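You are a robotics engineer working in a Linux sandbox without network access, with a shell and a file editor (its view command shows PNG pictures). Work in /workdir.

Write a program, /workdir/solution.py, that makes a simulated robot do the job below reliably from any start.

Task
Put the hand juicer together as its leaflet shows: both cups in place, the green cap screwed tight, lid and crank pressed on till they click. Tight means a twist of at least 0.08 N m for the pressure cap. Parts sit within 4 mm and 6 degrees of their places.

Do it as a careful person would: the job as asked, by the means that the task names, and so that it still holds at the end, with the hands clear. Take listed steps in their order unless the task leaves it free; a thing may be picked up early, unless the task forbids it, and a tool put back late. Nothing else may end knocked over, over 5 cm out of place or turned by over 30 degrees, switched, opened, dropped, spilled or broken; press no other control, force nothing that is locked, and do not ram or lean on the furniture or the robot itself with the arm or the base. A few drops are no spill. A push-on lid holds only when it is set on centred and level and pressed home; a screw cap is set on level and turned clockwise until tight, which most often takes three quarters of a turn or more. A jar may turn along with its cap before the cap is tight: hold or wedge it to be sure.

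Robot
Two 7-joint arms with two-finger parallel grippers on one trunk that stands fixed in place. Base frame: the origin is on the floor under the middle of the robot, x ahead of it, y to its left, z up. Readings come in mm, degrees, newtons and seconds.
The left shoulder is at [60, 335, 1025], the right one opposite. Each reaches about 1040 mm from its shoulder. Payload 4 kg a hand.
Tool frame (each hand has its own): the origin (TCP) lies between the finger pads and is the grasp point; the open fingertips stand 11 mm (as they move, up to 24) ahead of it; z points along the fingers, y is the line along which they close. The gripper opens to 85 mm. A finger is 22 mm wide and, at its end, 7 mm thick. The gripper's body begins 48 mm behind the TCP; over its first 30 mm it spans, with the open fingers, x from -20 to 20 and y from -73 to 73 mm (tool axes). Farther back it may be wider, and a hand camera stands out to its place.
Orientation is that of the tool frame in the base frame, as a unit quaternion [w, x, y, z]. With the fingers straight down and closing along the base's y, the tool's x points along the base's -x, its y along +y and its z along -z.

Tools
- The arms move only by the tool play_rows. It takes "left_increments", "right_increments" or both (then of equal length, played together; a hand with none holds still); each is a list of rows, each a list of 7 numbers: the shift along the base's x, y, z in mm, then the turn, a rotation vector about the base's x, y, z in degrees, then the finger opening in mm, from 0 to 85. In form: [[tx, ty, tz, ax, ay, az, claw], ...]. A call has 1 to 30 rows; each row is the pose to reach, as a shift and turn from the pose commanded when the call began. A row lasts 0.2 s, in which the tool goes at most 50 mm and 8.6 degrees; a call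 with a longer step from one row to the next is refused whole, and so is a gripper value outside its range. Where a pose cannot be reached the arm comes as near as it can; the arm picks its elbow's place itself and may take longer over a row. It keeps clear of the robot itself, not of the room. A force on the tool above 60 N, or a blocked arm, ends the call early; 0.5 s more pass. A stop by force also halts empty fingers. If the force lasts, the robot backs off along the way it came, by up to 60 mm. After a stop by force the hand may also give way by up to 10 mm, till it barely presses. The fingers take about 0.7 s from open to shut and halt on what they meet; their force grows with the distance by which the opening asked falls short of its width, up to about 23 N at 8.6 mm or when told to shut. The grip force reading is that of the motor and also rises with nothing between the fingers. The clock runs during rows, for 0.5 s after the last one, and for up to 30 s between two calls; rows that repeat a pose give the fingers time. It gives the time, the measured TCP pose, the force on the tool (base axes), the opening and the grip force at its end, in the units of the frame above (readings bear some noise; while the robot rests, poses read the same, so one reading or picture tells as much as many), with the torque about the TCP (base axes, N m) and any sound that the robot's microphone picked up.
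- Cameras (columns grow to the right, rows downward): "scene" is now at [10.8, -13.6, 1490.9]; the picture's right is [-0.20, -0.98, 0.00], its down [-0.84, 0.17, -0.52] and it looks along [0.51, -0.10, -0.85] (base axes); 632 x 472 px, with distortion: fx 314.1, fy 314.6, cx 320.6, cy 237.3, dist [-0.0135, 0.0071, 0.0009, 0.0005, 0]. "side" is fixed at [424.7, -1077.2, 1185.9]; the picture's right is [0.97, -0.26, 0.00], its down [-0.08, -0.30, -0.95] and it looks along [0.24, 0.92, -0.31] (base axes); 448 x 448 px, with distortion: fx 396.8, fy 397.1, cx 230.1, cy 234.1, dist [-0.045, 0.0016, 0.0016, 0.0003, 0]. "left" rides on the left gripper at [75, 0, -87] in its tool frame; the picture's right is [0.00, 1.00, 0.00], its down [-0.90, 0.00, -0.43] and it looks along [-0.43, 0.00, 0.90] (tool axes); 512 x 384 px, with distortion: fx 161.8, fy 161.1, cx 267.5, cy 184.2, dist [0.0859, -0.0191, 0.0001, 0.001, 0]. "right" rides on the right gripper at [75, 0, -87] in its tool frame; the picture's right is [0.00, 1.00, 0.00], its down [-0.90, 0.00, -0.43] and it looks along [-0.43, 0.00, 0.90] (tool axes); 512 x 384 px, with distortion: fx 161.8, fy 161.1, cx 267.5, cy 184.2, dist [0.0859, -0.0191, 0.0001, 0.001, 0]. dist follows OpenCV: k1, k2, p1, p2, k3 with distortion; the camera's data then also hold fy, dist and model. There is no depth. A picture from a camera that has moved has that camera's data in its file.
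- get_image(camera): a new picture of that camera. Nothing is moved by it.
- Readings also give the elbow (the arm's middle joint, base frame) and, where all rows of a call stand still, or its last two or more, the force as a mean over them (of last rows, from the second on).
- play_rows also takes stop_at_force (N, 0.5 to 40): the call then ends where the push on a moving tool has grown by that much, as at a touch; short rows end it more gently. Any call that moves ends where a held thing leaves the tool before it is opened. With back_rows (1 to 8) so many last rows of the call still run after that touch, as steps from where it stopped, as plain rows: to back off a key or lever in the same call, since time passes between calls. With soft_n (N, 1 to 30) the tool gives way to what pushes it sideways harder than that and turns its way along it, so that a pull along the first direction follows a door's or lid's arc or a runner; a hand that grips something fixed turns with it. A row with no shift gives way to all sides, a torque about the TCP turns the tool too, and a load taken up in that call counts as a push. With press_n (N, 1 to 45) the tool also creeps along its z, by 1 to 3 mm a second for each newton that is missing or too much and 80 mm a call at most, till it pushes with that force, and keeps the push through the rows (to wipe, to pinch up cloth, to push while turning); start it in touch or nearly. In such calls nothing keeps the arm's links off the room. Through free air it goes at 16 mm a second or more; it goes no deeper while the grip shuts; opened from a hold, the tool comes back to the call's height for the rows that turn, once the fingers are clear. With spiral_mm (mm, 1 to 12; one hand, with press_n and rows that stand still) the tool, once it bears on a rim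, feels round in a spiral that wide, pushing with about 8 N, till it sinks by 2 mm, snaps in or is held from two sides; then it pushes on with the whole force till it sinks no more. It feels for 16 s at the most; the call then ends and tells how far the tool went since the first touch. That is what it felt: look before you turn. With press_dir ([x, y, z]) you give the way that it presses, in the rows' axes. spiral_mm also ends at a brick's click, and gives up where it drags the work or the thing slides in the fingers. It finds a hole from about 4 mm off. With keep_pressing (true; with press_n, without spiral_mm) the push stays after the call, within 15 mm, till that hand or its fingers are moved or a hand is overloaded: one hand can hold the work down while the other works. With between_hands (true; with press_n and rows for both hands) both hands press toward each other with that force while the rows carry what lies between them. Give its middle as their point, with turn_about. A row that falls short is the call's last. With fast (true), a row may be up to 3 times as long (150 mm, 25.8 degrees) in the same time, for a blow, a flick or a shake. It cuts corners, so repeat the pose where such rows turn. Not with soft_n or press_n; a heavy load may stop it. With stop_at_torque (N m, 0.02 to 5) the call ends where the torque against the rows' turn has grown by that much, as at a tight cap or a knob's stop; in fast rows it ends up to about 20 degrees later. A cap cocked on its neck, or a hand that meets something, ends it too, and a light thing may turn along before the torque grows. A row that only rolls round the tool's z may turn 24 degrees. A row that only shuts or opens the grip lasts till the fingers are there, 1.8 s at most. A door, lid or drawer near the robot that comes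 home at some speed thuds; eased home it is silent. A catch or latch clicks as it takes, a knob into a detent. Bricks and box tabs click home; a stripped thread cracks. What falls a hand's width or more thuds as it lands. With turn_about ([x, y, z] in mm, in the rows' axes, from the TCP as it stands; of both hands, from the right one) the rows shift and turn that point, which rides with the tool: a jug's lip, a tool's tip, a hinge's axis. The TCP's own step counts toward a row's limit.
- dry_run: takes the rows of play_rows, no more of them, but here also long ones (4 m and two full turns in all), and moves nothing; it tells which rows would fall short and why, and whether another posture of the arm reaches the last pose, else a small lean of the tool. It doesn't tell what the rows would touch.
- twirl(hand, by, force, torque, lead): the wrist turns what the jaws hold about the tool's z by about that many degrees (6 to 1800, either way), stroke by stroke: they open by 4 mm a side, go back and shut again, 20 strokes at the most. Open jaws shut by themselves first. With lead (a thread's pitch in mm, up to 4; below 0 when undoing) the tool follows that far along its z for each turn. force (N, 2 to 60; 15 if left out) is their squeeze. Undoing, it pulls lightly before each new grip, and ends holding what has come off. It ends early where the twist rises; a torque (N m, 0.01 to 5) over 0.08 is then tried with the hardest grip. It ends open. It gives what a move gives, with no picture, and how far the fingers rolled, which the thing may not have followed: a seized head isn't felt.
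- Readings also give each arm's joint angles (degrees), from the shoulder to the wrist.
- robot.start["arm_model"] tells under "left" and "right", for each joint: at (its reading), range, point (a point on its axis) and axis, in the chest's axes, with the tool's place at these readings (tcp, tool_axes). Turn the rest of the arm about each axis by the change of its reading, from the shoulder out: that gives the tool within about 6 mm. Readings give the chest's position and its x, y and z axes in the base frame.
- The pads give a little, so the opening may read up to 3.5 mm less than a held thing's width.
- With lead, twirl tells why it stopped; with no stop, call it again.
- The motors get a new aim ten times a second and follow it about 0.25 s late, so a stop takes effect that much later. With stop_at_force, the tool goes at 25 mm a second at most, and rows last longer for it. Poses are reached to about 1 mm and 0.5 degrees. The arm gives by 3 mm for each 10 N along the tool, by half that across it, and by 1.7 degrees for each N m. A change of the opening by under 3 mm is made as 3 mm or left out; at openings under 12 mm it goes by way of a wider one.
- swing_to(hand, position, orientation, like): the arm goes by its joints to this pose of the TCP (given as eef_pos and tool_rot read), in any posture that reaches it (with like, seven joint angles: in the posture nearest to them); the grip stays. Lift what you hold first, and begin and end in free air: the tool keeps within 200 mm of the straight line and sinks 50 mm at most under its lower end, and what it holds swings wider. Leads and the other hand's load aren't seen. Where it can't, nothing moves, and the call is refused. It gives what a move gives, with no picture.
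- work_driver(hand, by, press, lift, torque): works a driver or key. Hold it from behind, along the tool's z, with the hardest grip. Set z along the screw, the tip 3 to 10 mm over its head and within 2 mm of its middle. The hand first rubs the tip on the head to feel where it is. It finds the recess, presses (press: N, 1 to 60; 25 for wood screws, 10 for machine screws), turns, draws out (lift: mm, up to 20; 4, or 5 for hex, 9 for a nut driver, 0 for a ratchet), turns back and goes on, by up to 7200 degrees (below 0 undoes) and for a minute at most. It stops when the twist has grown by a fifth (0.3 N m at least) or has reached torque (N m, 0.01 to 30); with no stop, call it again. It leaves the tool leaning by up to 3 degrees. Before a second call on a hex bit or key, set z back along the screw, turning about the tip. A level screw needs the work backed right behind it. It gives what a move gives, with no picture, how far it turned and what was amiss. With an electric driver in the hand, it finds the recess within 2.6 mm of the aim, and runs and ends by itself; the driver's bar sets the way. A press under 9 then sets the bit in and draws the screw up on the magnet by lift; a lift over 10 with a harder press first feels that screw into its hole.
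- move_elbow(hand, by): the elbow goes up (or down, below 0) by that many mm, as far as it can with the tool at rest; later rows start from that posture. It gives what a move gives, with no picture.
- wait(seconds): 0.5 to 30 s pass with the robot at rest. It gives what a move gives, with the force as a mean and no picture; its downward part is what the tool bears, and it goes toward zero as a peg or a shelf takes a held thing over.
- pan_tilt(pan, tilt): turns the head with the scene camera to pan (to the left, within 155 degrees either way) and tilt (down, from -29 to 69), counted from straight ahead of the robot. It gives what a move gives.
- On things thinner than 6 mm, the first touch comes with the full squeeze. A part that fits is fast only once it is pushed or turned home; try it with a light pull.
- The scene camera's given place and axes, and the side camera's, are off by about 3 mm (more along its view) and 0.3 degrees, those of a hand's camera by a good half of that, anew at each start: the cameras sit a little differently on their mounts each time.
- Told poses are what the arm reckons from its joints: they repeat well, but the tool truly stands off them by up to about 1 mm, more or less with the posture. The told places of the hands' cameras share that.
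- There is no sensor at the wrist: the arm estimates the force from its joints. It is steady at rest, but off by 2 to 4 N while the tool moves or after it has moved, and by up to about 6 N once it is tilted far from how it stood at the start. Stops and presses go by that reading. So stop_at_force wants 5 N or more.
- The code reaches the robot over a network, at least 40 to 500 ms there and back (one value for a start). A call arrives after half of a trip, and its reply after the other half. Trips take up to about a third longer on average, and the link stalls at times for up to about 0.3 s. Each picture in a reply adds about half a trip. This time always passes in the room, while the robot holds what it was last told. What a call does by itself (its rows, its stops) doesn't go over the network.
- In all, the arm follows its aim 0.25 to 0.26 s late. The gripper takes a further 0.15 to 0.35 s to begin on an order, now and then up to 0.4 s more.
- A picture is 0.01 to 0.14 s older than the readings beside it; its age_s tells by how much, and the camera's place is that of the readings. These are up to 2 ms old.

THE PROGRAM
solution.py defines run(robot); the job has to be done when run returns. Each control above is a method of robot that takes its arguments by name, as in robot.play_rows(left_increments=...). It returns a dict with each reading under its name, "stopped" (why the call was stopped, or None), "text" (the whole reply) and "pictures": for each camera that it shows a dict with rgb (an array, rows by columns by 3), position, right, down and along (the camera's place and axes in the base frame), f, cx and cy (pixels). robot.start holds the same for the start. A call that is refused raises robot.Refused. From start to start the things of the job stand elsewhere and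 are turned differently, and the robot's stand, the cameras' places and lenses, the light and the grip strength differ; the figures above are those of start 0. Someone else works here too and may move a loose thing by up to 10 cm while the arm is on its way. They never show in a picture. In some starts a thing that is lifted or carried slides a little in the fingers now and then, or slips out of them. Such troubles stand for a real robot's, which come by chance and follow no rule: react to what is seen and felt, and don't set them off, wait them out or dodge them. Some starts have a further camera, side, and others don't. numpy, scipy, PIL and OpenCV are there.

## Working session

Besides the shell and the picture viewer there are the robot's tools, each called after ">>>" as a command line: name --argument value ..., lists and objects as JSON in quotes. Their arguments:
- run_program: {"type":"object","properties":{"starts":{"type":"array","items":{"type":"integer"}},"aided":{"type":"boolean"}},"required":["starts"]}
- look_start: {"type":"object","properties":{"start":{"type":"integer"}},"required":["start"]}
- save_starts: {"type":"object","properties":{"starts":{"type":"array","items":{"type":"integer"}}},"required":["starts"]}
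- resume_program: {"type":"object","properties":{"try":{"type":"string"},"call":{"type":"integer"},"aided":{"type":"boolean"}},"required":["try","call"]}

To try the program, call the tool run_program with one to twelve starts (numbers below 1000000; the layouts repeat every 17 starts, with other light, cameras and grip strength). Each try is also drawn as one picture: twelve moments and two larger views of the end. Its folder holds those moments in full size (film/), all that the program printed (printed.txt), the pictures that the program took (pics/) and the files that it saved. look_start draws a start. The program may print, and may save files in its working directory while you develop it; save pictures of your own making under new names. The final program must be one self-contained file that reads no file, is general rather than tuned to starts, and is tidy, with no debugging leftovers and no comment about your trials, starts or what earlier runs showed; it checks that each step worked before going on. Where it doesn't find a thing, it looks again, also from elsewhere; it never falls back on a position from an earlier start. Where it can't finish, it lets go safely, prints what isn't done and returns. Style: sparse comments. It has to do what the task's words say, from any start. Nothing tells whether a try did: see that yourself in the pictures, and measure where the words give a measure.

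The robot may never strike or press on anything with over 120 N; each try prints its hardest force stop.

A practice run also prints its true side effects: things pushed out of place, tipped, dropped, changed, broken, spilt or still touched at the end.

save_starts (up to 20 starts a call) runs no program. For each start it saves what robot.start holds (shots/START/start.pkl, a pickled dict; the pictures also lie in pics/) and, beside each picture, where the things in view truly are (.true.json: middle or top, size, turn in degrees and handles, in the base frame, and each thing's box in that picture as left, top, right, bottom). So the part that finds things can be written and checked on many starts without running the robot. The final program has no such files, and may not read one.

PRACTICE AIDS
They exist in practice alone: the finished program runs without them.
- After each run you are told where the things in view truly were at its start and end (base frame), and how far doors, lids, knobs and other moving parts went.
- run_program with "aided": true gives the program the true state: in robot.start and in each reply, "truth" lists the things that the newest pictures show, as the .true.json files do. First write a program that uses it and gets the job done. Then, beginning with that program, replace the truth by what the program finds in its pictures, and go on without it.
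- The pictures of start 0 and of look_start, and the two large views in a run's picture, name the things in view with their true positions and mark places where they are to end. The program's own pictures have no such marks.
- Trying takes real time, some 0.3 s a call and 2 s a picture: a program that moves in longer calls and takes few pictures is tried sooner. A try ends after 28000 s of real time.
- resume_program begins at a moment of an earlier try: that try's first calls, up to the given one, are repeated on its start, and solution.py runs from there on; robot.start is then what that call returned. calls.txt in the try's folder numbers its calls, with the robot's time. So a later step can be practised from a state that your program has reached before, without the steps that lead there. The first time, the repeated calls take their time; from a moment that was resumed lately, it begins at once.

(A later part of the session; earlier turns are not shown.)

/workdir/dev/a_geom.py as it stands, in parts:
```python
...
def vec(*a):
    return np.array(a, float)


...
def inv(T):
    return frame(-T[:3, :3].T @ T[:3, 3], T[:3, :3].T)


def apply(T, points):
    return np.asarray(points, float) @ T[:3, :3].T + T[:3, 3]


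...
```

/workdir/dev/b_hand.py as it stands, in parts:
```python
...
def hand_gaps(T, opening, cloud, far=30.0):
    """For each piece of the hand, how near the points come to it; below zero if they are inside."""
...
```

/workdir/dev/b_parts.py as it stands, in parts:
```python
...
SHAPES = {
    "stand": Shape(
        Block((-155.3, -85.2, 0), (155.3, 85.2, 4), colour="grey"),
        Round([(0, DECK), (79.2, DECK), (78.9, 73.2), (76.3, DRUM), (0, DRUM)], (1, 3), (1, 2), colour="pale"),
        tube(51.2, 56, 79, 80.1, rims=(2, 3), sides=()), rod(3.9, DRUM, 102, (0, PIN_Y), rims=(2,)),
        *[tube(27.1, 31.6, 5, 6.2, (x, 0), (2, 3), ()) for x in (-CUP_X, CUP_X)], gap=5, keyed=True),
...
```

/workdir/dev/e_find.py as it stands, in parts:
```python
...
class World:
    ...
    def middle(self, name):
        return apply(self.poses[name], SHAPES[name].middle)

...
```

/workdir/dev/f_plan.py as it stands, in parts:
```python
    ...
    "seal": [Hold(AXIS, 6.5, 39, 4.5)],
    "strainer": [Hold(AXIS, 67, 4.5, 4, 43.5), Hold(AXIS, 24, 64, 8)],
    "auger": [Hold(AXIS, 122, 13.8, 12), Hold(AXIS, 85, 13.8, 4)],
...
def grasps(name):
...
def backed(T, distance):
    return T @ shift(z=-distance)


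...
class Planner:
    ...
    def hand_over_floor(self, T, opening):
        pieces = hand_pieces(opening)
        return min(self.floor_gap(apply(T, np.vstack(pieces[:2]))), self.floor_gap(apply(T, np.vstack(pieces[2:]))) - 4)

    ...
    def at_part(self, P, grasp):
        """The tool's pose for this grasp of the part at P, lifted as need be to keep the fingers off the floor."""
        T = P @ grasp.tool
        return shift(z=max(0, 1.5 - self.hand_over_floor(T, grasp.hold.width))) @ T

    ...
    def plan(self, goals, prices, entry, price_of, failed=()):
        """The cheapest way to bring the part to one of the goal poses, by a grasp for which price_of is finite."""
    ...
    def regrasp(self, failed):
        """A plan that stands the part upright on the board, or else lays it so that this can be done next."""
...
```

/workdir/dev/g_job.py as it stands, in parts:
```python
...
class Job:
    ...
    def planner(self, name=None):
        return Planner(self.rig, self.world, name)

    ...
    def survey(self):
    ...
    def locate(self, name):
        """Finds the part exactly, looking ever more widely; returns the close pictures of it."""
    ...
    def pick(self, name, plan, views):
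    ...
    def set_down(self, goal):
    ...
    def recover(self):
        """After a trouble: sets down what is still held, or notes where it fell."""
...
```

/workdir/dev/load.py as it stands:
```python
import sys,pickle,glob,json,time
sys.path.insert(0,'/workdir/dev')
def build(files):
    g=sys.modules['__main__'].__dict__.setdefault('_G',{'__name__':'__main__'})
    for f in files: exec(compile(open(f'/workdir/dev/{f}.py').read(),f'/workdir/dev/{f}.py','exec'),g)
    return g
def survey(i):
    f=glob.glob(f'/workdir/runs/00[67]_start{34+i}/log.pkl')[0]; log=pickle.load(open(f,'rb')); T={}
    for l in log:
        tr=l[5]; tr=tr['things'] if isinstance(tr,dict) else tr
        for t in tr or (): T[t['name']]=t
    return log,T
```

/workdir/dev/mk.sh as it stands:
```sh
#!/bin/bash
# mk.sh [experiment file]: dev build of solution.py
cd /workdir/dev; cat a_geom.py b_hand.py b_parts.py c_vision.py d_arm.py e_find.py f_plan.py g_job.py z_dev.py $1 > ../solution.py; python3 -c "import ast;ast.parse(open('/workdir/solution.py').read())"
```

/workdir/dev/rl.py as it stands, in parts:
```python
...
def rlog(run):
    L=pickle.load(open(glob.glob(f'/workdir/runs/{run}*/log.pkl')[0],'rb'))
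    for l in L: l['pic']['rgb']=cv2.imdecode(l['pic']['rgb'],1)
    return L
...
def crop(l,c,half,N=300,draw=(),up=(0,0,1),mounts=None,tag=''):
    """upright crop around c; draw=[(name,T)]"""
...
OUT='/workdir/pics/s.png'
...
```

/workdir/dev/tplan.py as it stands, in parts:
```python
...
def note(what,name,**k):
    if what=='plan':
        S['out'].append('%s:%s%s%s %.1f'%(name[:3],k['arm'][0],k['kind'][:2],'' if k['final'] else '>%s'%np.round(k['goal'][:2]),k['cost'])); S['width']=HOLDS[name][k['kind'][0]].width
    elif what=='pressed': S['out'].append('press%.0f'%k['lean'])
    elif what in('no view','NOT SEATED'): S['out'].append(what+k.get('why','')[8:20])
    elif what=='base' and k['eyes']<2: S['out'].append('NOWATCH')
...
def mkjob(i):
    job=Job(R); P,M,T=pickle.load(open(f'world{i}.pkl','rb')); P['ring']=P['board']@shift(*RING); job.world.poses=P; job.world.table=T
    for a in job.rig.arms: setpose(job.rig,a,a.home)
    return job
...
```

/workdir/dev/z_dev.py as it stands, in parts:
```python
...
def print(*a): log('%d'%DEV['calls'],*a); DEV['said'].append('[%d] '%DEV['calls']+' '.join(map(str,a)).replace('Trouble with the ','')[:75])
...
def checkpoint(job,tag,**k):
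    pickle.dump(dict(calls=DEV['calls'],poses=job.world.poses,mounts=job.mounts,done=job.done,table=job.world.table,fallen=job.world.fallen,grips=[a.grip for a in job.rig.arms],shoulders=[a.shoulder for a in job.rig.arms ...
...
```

```bash
cd /workdir/dev; cat > t.py <<'E'
from rl import *
L=rlog('025_start68'); ims=[]
for l in L:
    if 243<=l['call']<=257:
        c=vec(815,-378,780); ims.append(crop(l,c,75,330,[('strainer',l['poses']['strainer'])] if l['call']==248 else ()))
cv2.imwrite(OUT,np.hstack(ims[:4])[...,::-1])
P=[l for l in L if l['call']==248][0]['poses']; print(apply(inv(P['board']),P['strainer'][:3,3]))
for c in pickle.load(open('/workdir/runs/025_start68/trace.pkl','rb')):
    if 249<=c[0]<=252: print(c[0],c[1],c[5]['right'][0][:3,3],c[5]['right'][1:3])
E
python3 t.py
```

```text
[276.75210731 173.84796654  18.58395129]
249 496.1 [ 801.  -386.7  819.8] (85.1, [-1.2, -2.2, -0.6])
250 498.7 [ 813.2 -377.6  782.9] (85.1, [-1.0, -1.5, 1.0])
251 500.6 [ 813.  -377.5  783.4] (26.3, [-1.5, -1.7, -0.8])
252 502.9 [ 812.8 -377.8  783.6] (85.1, [-1.2, -1.6, -0.8])
```

View /workdir/pics/s.png

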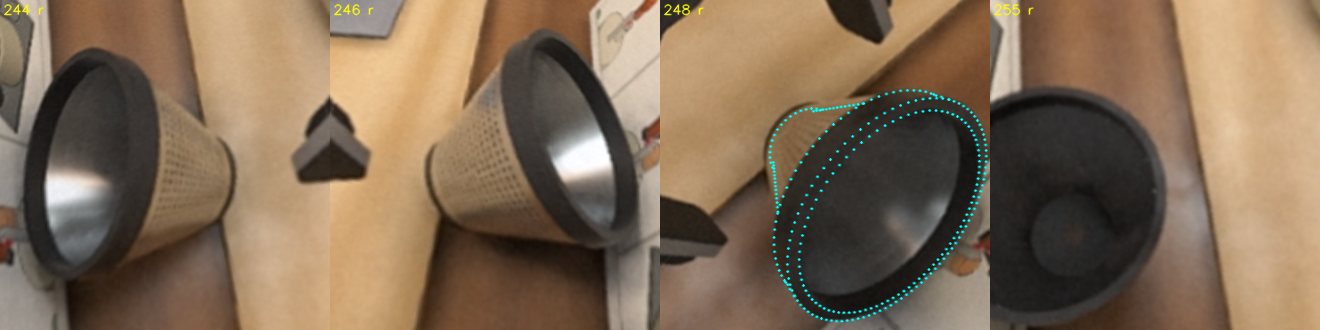

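```bash
cd /workdir/dev; cat > t.py <<'E'
from tplan import *
L=rlog('025_start71'); l=[l for l in L if l['call']>=198][0]
job=mkjob(3); job.world.poses=dict(l['poses']); W=job.world; P=W.poses['cap']
pl=job.planner('cap'); arm=job.rig.arms[0]
print({n:np.round(W.middle(n)[:2]) for n in ('stand','pulp cup','cap')})
for g in grasps('cap'):
    T=P@g.tool
    if abs(T[2,1])<.1 and 30<g.lean<65 and T[2,2]<0:
        T=pl.at_part(P,g); own=apply(P,SHAPES['cap'].cloud)
        print(g.kind,hand_gaps(T,29,own,5).round(1)[:3],[round(hand_gaps(Q,41,pl.cloud,12).min(),1) for Q in (T,backed(T,45))],pl.hand_over_floor(T,41).round(1))
E
python3 t.py | sed 's/np.float64//g'
sed -i 's/Hold(AXIS, 24, 64, 8)\]/Hold(AXIS, 24, 66, 17)]/' f_plan.py
cat > x4.py <<'E'
def experiment(robot):
    job=Job(robot); job.survey(); name='strainer'; rig=job.rig
    checkpoint(job,name)
    for k in range(3):
        views=job.locate(name); plan=job.planner(name).regrasp(job.failed)
        T=job.world.poses[name]@plan.grasp.tool
        note("plan", name, arm=plan.arm.side, kind=plan.grasp.kind, cost=plan.cost, goal=plan.goal[:3, 3], y=T[:3,1], z=T[:3,2])
        if plan.grasp.kind[0]==0: break
        try:
            job.pick(name,plan,views); job.set_down(plan.goal)
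        except Trouble as t: print(t); job.recover()
E
./mk.sh x4.py
```

```text
{'stand': array([493., -13.]), 'pulp cup': array([494., 105.]), 'cap': array([470., 236.])}
(0, 35, 0) [0.9 0.9 5. ] [(-46.1), (-44.2)] 1.5
(0, 45, 0) [0.3 0.3 5. ] [(-43.3), (-44.9)] 5.3
(0, 55, 0) [0.3 0.3 5. ] [(-18.7), (-16.1)] 6.5
(0, 62, 0) [0.3 0.3 5. ] [(-8.6), (-2.2)] 7.5
(1, 35, 0) [1.5 1.5 5. ] [(-45.9), (-44.0)] 1.5
(1, 45, 0) [0.3 0.3 5. ] [(-45.5), (-44.7)] 6.4
(1, 55, 0) [0.3 0.3 5. ] [(-18.0), (-16.0)] 7.7
(1, 62, 0) [0.3 0.3 5. ] [(-7.8), (-1.5)] 8.8
```

>>> run_program --starts '[68,69,72,79]' --aided true

```text
start 68: the program ran to its end; ended at 95 s after 37 calls; force stops 0; side effects: none; picture: runs/026_start68/film.png
truly, at the start (base frame, mm): juicer stand middle [650.0, -94.0, 804.0], turned -91.0 degrees; juice cup middle [547.0, -334.0, 784.0], turned -165.0 degrees; juicer bowl middle [745.0, 275.0, 792.0], turned -17.0 degrees; seal ring middle [512.0, -7.0, 756.0], turned -4.0 degrees; auger middle [486.0, -423.0, 823.0], turned -156.0 degrees; strainer middle [825.0, -375.0, 781.0], turned 2.0 degrees; pulp cup middle [487.0, 117.0, 784.0], turned -12.0 degrees; pusher middle [477.0, -260.0, 773.0], turned 78.0 degrees; juicer lid middle [649.0, -479.0, 779.0], turned -80.0 degrees; crank middle [483.0, -103.0, 764.0], turned 121.0 degrees; pressure cap middle [796.0, 55.0, 761.0], turned 175.0 degrees; juicer board middle [630.0, -94.0, 748.0], turned -91.0 degrees
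truly, at the end (base frame, mm): juicer stand middle [650.0, -94.0, 804.0], turned -91.0 degrees; juice cup middle [547.0, -334.0, 784.0], turned -165.0 degrees; juicer bowl middle [745.0, 275.0, 792.0], turned -17.0 degrees; seal ring middle [512.0, -7.0, 756.0], turned -4.0 degrees; auger middle [486.0, -423.0, 823.0], turned -156.0 degrees; strainer middle [832.0, -374.0, 776.0], turned 13.0 degrees; pulp cup middle [487.0, 117.0, 784.0], turned -12.0 degrees; pusher middle [477.0, -260.0, 773.0], turned 78.0 degrees; juicer lid middle [649.0, -479.0, 779.0], turned -80.0 degrees; crank middle [483.0, -103.0, 764.0], turned 121.0 degrees; pressure cap middle [796.0, 55.0, 761.0], turned 175.0 degrees; juicer leaflet middle [968.0, -405.0, 873.0], turned -91.0 degrees; kitchen cloth middle [688.0, -761.0, 763.0], its own corners [[656.0, -857.0, 746.0], [730.0, -829.0, 741.0], [699.0, -680.0, 741.0], [580.0, -732.0, 741.0]], 24% lying open; herb box lid middle [909.0, -780.0, 758.0], turned -90.0 degrees; juicer board middle [630.0, -94.0, 748.0], turned -91.0 degrees
done 0; [33] the fingers missed it

start 69: the program ran to its end; ended at 119 s after 54 calls; force stops 0; side effects: none; picture: runs/026_start69/film.png
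truly, at the start (base frame, mm): juicer stand middle [660.0, -59.0, 804.0], turned -94.0 degrees; juice cup middle [768.0, -346.0, 784.0], turned 63.0 degrees; juicer bowl middle [617.0, 344.0, 792.0], turned -84.0 degrees; seal ring middle [679.0, 152.0, 756.0], turned 122.0 degrees; auger middle [488.0, -138.0, 823.0], turned -75.0 degrees; strainer middle [830.0, -258.0, 775.0], turned 50.0 degrees; pulp cup middle [518.0, 117.0, 784.0], turned 90.0 degrees; pusher middle [579.0, -264.0, 773.0], turned -136.0 degrees; juicer lid middle [580.0, -385.0, 779.0], turned 107.0 degrees; crank middle [489.0, -42.0, 764.0], turned 18.0 degrees; pressure cap middle [799.0, 53.0, 761.0], turned 60.0 degrees; juicer board middle [640.0, -57.0, 748.0], turned -94.0 degrees
truly, at the end (base frame, mm): juicer stand middle [660.0, -59.0, 804.0], turned -94.0 degrees; juice cup middle [768.0, -346.0, 784.0], turned 63.0 degrees; juicer bowl middle [617.0, 344.0, 792.0], turned -84.0 degrees; seal ring middle [679.0, 152.0, 756.0], turned 122.0 degrees; auger middle [488.0, -138.0, 823.0], turned -75.0 degrees; strainer middle [865.0, -296.0, 775.0], turned 30.0 degrees; pulp cup middle [518.0, 117.0, 784.0], turned 90.0 degrees; pusher middle [579.0, -264.0, 773.0], turned -136.0 degrees; juicer lid middle [580.0, -385.0, 779.0], turned 107.0 degrees; crank middle [489.0, -42.0, 764.0], turned 18.0 degrees; pressure cap middle [799.0, 53.0, 761.0], turned 60.0 degrees; juicer leaflet middle [1011.0, -295.0, 873.0], turned -85.0 degrees; juicer board middle [640.0, -57.0, 748.0], turned -94.0 degrees
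done 0; [28] it is no longer where it was [39] the fingers missed it [54] the fingers missed it

start 72: the program ran to its end; ended at 173 s after 70 calls; force stops 0; side effects: none; picture: runs/026_start72/film.png
truly, at the start (base frame, mm): juicer stand middle [509.0, 94.0, 804.0], turned -91.0 degrees; juice cup middle [330.0, -91.0, 784.0], turned 81.0 degrees; juicer bowl middle [556.0, 502.0, 792.0], turned 3.0 degrees; seal ring middle [377.0, -5.0, 756.0], turned -1.0 degrees; auger middle [412.0, -158.0, 823.0], turned 8.0 degrees; strainer middle [704.0, -171.0, 775.0], turned 57.0 degrees; pulp cup middle [426.0, 302.0, 784.0], turned -107.0 degrees; pusher middle [651.0, 144.0, 773.0], turned -59.0 degrees; juicer lid middle [536.0, -277.0, 779.0], turned 162.0 degrees; crank middle [660.0, 47.0, 758.0], turned -21.0 degrees; pressure cap middle [563.0, 361.0, 761.0], turned -47.0 degrees; juicer board middle [489.0, 94.0, 748.0], turned -91.0 degrees
truly, at the end (base frame, mm): juicer stand middle [509.0, 94.0, 804.0], turned -91.0 degrees; juice cup middle [330.0, -91.0, 784.0], turned 81.0 degrees; juicer bowl middle [556.0, 502.0, 792.0], turned 3.0 degrees; seal ring middle [377.0, -5.0, 756.0], turned -1.0 degrees; auger middle [412.0, -158.0, 823.0], turned 8.0 degrees; strainer middle [746.0, -219.0, 775.0], turned 54.0 degrees; pulp cup middle [426.0, 302.0, 784.0], turned -107.0 degrees; pusher middle [651.0, 144.0, 773.0], turned -59.0 degrees; juicer lid middle [536.0, -277.0, 779.0], turned 162.0 degrees; crank middle [660.0, 47.0, 758.0], turned -21.0 degrees; pressure cap middle [563.0, 361.0, 761.0], turned -47.0 degrees; juicer leaflet middle [889.0, -190.0, 873.0], turned -88.0 degrees; juicer board middle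 [489.0, 94.0, 748.0], turned -91.0 degrees
done 0; [33] the fingers missed it [48] the fingers missed it [70] it is no longer where it was

start 79: the program ran to its end; ended at 179 s after 71 calls; force stops 0; side effects: none; picture: runs/026_start79/film.png
truly, at the start (base frame, mm): juicer stand middle [516.0, -15.0, 804.0], turned -87.0 degrees; juice cup middle [513.0, -232.0, 784.0], turned -41.0 degrees; juicer bowl middle [507.0, 354.0, 792.0], turned 31.0 degrees; seal ring middle [366.0, 105.0, 756.0], turned 43.0 degrees; auger middle [446.0, -331.0, 823.0], turned 109.0 degrees; strainer middle [733.0, 67.0, 775.0], turned 89.0 degrees; pulp cup middle [364.0, 177.0, 784.0], turned -87.0 degrees; pusher middle [411.0, -200.0, 773.0], turned 89.0 degrees; juicer lid middle [573.0, -361.0, 779.0], turned -85.0 degrees; crank middle [353.0, -21.0, 765.0], turned -152.0 degrees; pressure cap middle [435.0, 168.0, 761.0], turned 76.0 degrees; juicer board middle [496.0, -16.0, 748.0], turned -87.0 degrees; juicer leaflet middle [851.0, -337.0, 873.0], turned -91.0 degrees
truly, at the end (base frame, mm): juicer stand middle [516.0, -15.0, 804.0], turned -87.0 degrees; juice cup middle [513.0, -232.0, 784.0], turned -41.0 degrees; juicer bowl middle [507.0, 354.0, 792.0], turned 31.0 degrees; seal ring middle [366.0, 105.0, 756.0], turned 43.0 degrees; auger middle [446.0, -331.0, 823.0], turned 109.0 degrees; strainer middle [944.0, 45.0, 775.0], turned -101.0 degrees; pulp cup middle [364.0, 177.0, 784.0], turned -87.0 degrees; pusher middle [411.0, -200.0, 773.0], turned 89.0 degrees; juicer lid middle [573.0, -361.0, 779.0], turned -85.0 degrees; crank middle [353.0, -21.0, 765.0], turned -152.0 degrees; pressure cap middle [435.0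, 168.0, 761.0], turned 76.0 degrees; juicer leaflet middle [851.0, -337.0, 873.0], turned -91.0 degrees; kitchen cloth middle [538.0, -761.0, 763.0], its own corners [[506.0, -857.0, 746.0], [580.0, -829.0, 741.0], [549.0, -680.0, 741.0], [430.0, -732.0, 741.0]], 24% lying open; juicer board middle [496.0, -16.0, 748.0], turned -87.0 degrees
done 0; [33] the fingers missed it [60] the fingers missed it [71] the fingers missed it
```

```bash
cd /workdir; for d in runs/026_*; do echo $d; grep -v "surveyed\|follow\|pregrasp" $d/notes.txt | cut -c1-175; done
```

```text
runs/026_start68
26 66s located strainer: score=0.44 by=0.64 err[0.5 -0.6 0.1] tilt 51:51
26 66s plan strainer: arm=right kind=[1 -90 0] cost=11.58 goal=[741.4 -375.2 772.3] y=[0.20 0.96 -0.20] z=[0.59 -0.28 -0.75] err[0.5 -0.6 0.1] tilt 51:51
31 83s gripped strainer: width=48.10 expected=66 err[-22.4 0.5 -17.1] tilt 51:32
33 the fingers missed it
37 94s located strainer: score=0.60 by=8.37 err[-0.2 0.2 -0.5] tilt 0:0
37 94s plan strainer: arm=right kind=[0 16 180] cost=3.28 goal=[724.6 -346.1 752.0] y=[0.26 -0.97 0.00] z=[0.27 0.07 -0.96] err[-0.2 0.2 -0.5] tilt 0:0
runs/026_start69
26 62s located strainer: score=0.46 by=1.63 err[0.5 0.9 -1.1] tilt 70:71
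26 62s plan strainer: arm=right kind=[1 110 0] cost=11.48 goal=[649.3 -317.1 772.3] y=[-0.60 -0.80 0.00] z=[0.51 -0.38 -0.77] err[0.5 0.9 -1.1] tilt 70:71
28 it is no longer where it was
32 72s located strainer: score=0.45 by=7.25 err[0.6 0.3 -2.0] tilt 70:71
32 72s plan strainer: arm=right kind=[1 -90 0] cost=12.62 goal=[649.3 -258.9 772.3] y=[0.60 0.80 0.00] z=[0.27 -0.20 -0.94] err[0.6 0.3 -2.0] tilt 70:71
37 83s gripped strainer: width=47.60 expected=66 err[-27.3 21.5 -1.9] tilt 71:72
39 the fingers missed it
43 93s located strainer: score=0.43 by=33.61 err[0.6 1.4 -1.8] tilt 71:71
47 106s located strainer: score=0.43 by=1.04 err[-0.1 0.6 -1.9] tilt 71:71
47 106s plan strainer: arm=right kind=[1 110 0] cost=12.71 goal=[649.3 -317.1 772.3] y=[-0.60 -0.80 0.00] z=[0.51 -0.38 -0.77] err[-0.1 0.6 -1.9] tilt 71:71
   [52] stopped: stopped in row 2 (right hand): the held thing left the tool; the commanded pose is now the measured one
52 115s gripped strainer: width=47.60 expected=66 err[-19.0 16.4 -18.6] tilt 71:66
54 the fingers missed it
runs/026_start72
26 62s located strainer: score=0.49 by=4.48 err[0.8 1.5 -0.6] tilt 70:70
26 62s plan strainer: arm=right kind=[1 90 0] cost=10.15 goal=[541.0 -165.2 772.3] y=[-0.54 -0.84 0.00] z=[0.29 -0.18 -0.94] err[0.8 1.5 -0.6] tilt 70:70
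   [31] stopped: stopped in row 2 (right hand): the held thing left the tool; the commanded pose is now the measured one
31 73s gripped strainer: width=47.60 expected=66 err[-27.2 17.3 -1.5] tilt 70:67
33 the fingers missed it
37 82s located strainer: score=0.44 by=34.05 err[0.2 0.0 -0.7] tilt 70:70
41 93s located strainer: score=0.41 by=1.76 err[0.9 1.2 -1.8] tilt 70:70
41 93s plan strainer: arm=right kind=[1 90 0] cost=10.22 goal=[541.0 -165.2 772.3] y=[-0.63 -0.78 0.00] z=[0.27 -0.21 -0.94] err[0.9 1.2 -1.8] tilt 70:70
46 106s gripped strainer: width=47.90 expected=66 err[-22.3 19.9 -6.7] tilt 70:67
48 the fingers missed it
52 115s located strainer: score=0.28 by=22.11 err[-7.1 5.4 -4.8] tilt 70:71
56 125s located strainer: score=0.33 by=2.80 err[-4.6 6.7 -5.3] tilt 68:71
64 139s wide strainer: score=0.17 at=[763.2 -270.7 759.2] err[-4.6 6.7 -5.3] tilt 68:71
68 168s located strainer: score=0.26 by=18.67 err[-4.6 -6.5 -2.9] tilt 68:71
68 168s plan strainer: arm=right kind=[1 90 0] cost=10.28 goal=[541.0 -165.2 772.3] y=[-0.56 -0.83 0.00] z=[0.31 -0.20 -0.93] err[-4.6 -6.5 -2.9] tilt 68:71
70 it is no longer where it was
runs/026_start79
26 66s located strainer: score=0.53 by=2.56 err[0.7 0.7 -0.2] tilt 70:70
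26 66s plan strainer: arm=left kind=[1 90 0] cost=10.46 goal=[531.7 202.7 772.3] y=[-0.01 -1.00 0.00] z=[0.34 -0.00 -0.94] err[0.7 0.7 -0.2] tilt 70:70
31 77s gripped strainer: width=47.70 expected=66 err[-31.6 0.6 -1.4] tilt 71:73
33 the fingers missed it
37 86s located strainer: score=0.41 by=31.34 err[-1.4 -1.0 2.1] tilt 71:71
   [38] heard: thud
41 96s located strainer: score=0.48 by=151.74 err[-3.8 -0.7 0.6] tilt 70:70
49 108s wide strainer: score=0.39 at=[890.1 78.8 762.4] err[-3.8 -0.7 0.6] tilt 70:70
53 143s located strainer: score=0.41 by=4.03 err[-0.3 -2.6 -1.5] tilt 69:70
53 143s plan strainer: arm=left kind=[1 110 0] cost=13.62 goal=[544.0 190.4 772.3] y=[-0.53 -0.85 0.00] z=[0.56 -0.34 -0.76] err[-0.3 -2.6 -1.5] tilt 69:70
58 154s gripped strainer: width=48.10 expected=66 err[-24.3 15.3 -9.4] tilt 69:82
60 the fingers missed it
64 162s located strainer: score=0.39 by=28.22 err[0.8 1.6 -1.1] tilt 71:70
64 162s plan strainer: arm=left kind=[1 110 0] cost=13.93 goal=[544.0 190.4 772.3] y=[-0.43 -0.87 -0.24] z=[0.66 -0.11 -0.75] err[0.8 1.6 -1.1] tilt 71:70
69 175s gripped strainer: width=46.70 expected=66 err[-8.2 12.0 -25.8] tilt 71:89
71 the fingers missed it
```

```bash
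cd /workdir; ls -la dev; wc -l dev/*.py; cat dev/mk.sh
```

```text
total 336
drwxr-xr-x 2 agent agent  4096 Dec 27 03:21 .
drwxr-xr-x 7 agent agent  4096 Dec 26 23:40 ..
-rw-r--r-- 1 agent agent  9840 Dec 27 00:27 a_geom.py
-rw-r--r-- 1 agent agent  2815 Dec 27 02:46 b_hand.py
-rw-r--r-- 1 agent agent  3428 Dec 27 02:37 b_parts.py
-rw-r--r-- 1 agent agent 13126 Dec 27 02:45 c_vision.py
-rw-r--r-- 1 agent agent 11223 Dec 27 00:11 calib.pkl
-rw-r--r-- 1 agent agent  6267 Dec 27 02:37 d_arm.py
-rw-r--r-- 1 agent agent  1586 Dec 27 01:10 dimfit.py
-rw-r--r-- 1 agent agent  3081 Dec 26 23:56 dims.py
-rw-r--r-- 1 agent agent   511 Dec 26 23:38 e1.py
-rw-r--r-- 1 agent agent  1236 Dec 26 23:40 e2.py
-rw-r--r-- 1 agent agent  2148 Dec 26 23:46 e3.py
-rw-r--r-- 1 agent agent  1661 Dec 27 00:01 e4.py
-rw-r--r-- 1 agent agent 14720 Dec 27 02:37 e_find.py
-rw-r--r-- 1 agent agent 10518 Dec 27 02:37 f_plan.old
-rw-r--r-- 1 agent agent 14775 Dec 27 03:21 f_plan.py
-rw-r--r-- 1 agent agent  1560 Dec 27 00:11 fing.py
-rw-r--r-- 1 agent agent  3116 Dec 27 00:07 fitdims.py
-rw-r--r-- 1 agent agent  2658 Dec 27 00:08 fitdims2.py
-rw-r--r-- 1 agent agent 10625 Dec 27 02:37 g_job.old
-rw-r--r-- 1 agent agent 24367 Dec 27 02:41 g_job.py
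-rw-r--r-- 1 agent agent  2345 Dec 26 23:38 lib0.py
-rw-r--r-- 1 agent agent   538 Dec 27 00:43 load.py
-rwxr-xr-x 1 agent agent   267 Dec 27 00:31 mk.sh
-rw-r--r-- 1 agent agent   518 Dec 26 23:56 ov.py
-rw-r--r-- 1 agent agent  1988 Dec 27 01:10 rl.py
-rw-r--r-- 1 agent agent   369 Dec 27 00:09 stats.py
-rw-r--r-- 1 agent agent  1618 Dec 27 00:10 stats2.py
-rw-r--r-- 1 agent agent   589 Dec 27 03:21 t.py
-rw-r--r-- 1 agent agent  1201 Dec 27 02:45 t_hand.py
-rw-r--r-- 1 agent agent  1758 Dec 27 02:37 tfind.py
-rw-r--r-- 1 agent agent  2595 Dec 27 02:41 tplan.py
-rw-r--r-- 1 agent agent   912 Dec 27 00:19 tshow.py
-rw-r--r-- 1 agent agent  1715 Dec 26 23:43 view.py
-rw-r--r-- 1 agent agent  3149 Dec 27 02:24 world0.pkl
-rw-r--r-- 1 agent agent  3149 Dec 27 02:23 world1.pkl
-rw-r--r-- 1 agent agent  3149 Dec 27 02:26 world10.pkl
-rw-r--r-- 1 agent agent  3149 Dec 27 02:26 world11.pkl
-rw-r--r-- 1 agent agent  3149 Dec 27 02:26 world12.pkl
-rw-r--r-- 1 agent agent  3149 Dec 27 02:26 world13.pkl
-rw-r--r-- 1 agent agent  3149 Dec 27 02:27 world14.pkl
-rw-r--r-- 1 agent agent  3149 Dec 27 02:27 world15.pkl
-rw-r--r-- 1 agent agent  3149 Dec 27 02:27 world16.pkl
-rw-r--r-- 1 agent agent  3149 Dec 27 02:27 world17.pkl
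-rw-r--r-- 1 agent agent  3149 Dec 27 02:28 world18.pkl
-rw-r--r-- 1 agent agent  3149 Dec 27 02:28 world19.pkl
-rw-r--r-- 1 agent agent  3149 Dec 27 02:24 world2.pkl
-rw-r--r-- 1 agent agent  3149 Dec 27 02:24 world3.pkl
-rw-r--r-- 1 agent agent  3149 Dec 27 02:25 world4.pkl
-rw-r--r-- 1 agent agent  3149 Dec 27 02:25 world5.pkl
-rw-r--r-- 1 agent agent  3149 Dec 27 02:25 world6.pkl
-rw-r--r-- 1 agent agent  3149 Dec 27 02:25 world7.pkl
-rw-r--r-- 1 agent agent  3149 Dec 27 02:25 world8.pkl
-rw-r--r-- 1 agent agent  3149 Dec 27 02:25 world9.pkl
-rw-r--r-- 1 agent agent   215 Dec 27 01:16 x1.py
-rw-r--r-- 1 agent agent    58 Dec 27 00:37 x2.py
-rw-r--r-- 1 agent agent   889 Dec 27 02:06 x3.py
-rw-r--r-- 1 agent agent   555 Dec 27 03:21 x4.py
-rw-r--r-- 1 agent agent  4318 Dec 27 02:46 z_dev.py
   266 dev/a_geom.py
    55 dev/b_hand.py
    63 dev/b_parts.py
   267 dev/c_vision.py
   143 dev/d_arm.py
    25 dev/dimfit.py
    22 dev/dims.py
    11 dev/e1.py
    23 dev/e2.py
    39 dev/e3.py
    26 dev/e4.py
   258 dev/e_find.py
   260 dev/f_plan.py
    30 dev/fing.py
    50 dev/fitdims.py
    41 dev/fitdims2.py
   509 dev/g_job.py
    46 dev/lib0.py
    12 dev/load.py
    10 dev/ov.py
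    33 dev/rl.py
     9 dev/stats.py
    24 dev/stats2.py
    10 dev/t.py
    23 dev/t_hand.py
    31 dev/tfind.py
    45 dev/tplan.py
    16 dev/tshow.py
    30 dev/view.py
     5 dev/x1.py
     2 dev/x2.py
    14 dev/x3.py
    11 dev/x4.py
    61 dev/z_dev.py
  2470 total
#!/bin/bash
# mk.sh [experiment file]: dev build of solution.py
cd /workdir/dev; cat a_geom.py b_hand.py b_parts.py c_vision.py d_arm.py e_find.py f_plan.py g_job.py z_dev.py $1 > ../solution.py; python3 -c "import ast;ast.parse(open('/workdir/solution.py').read())"
```

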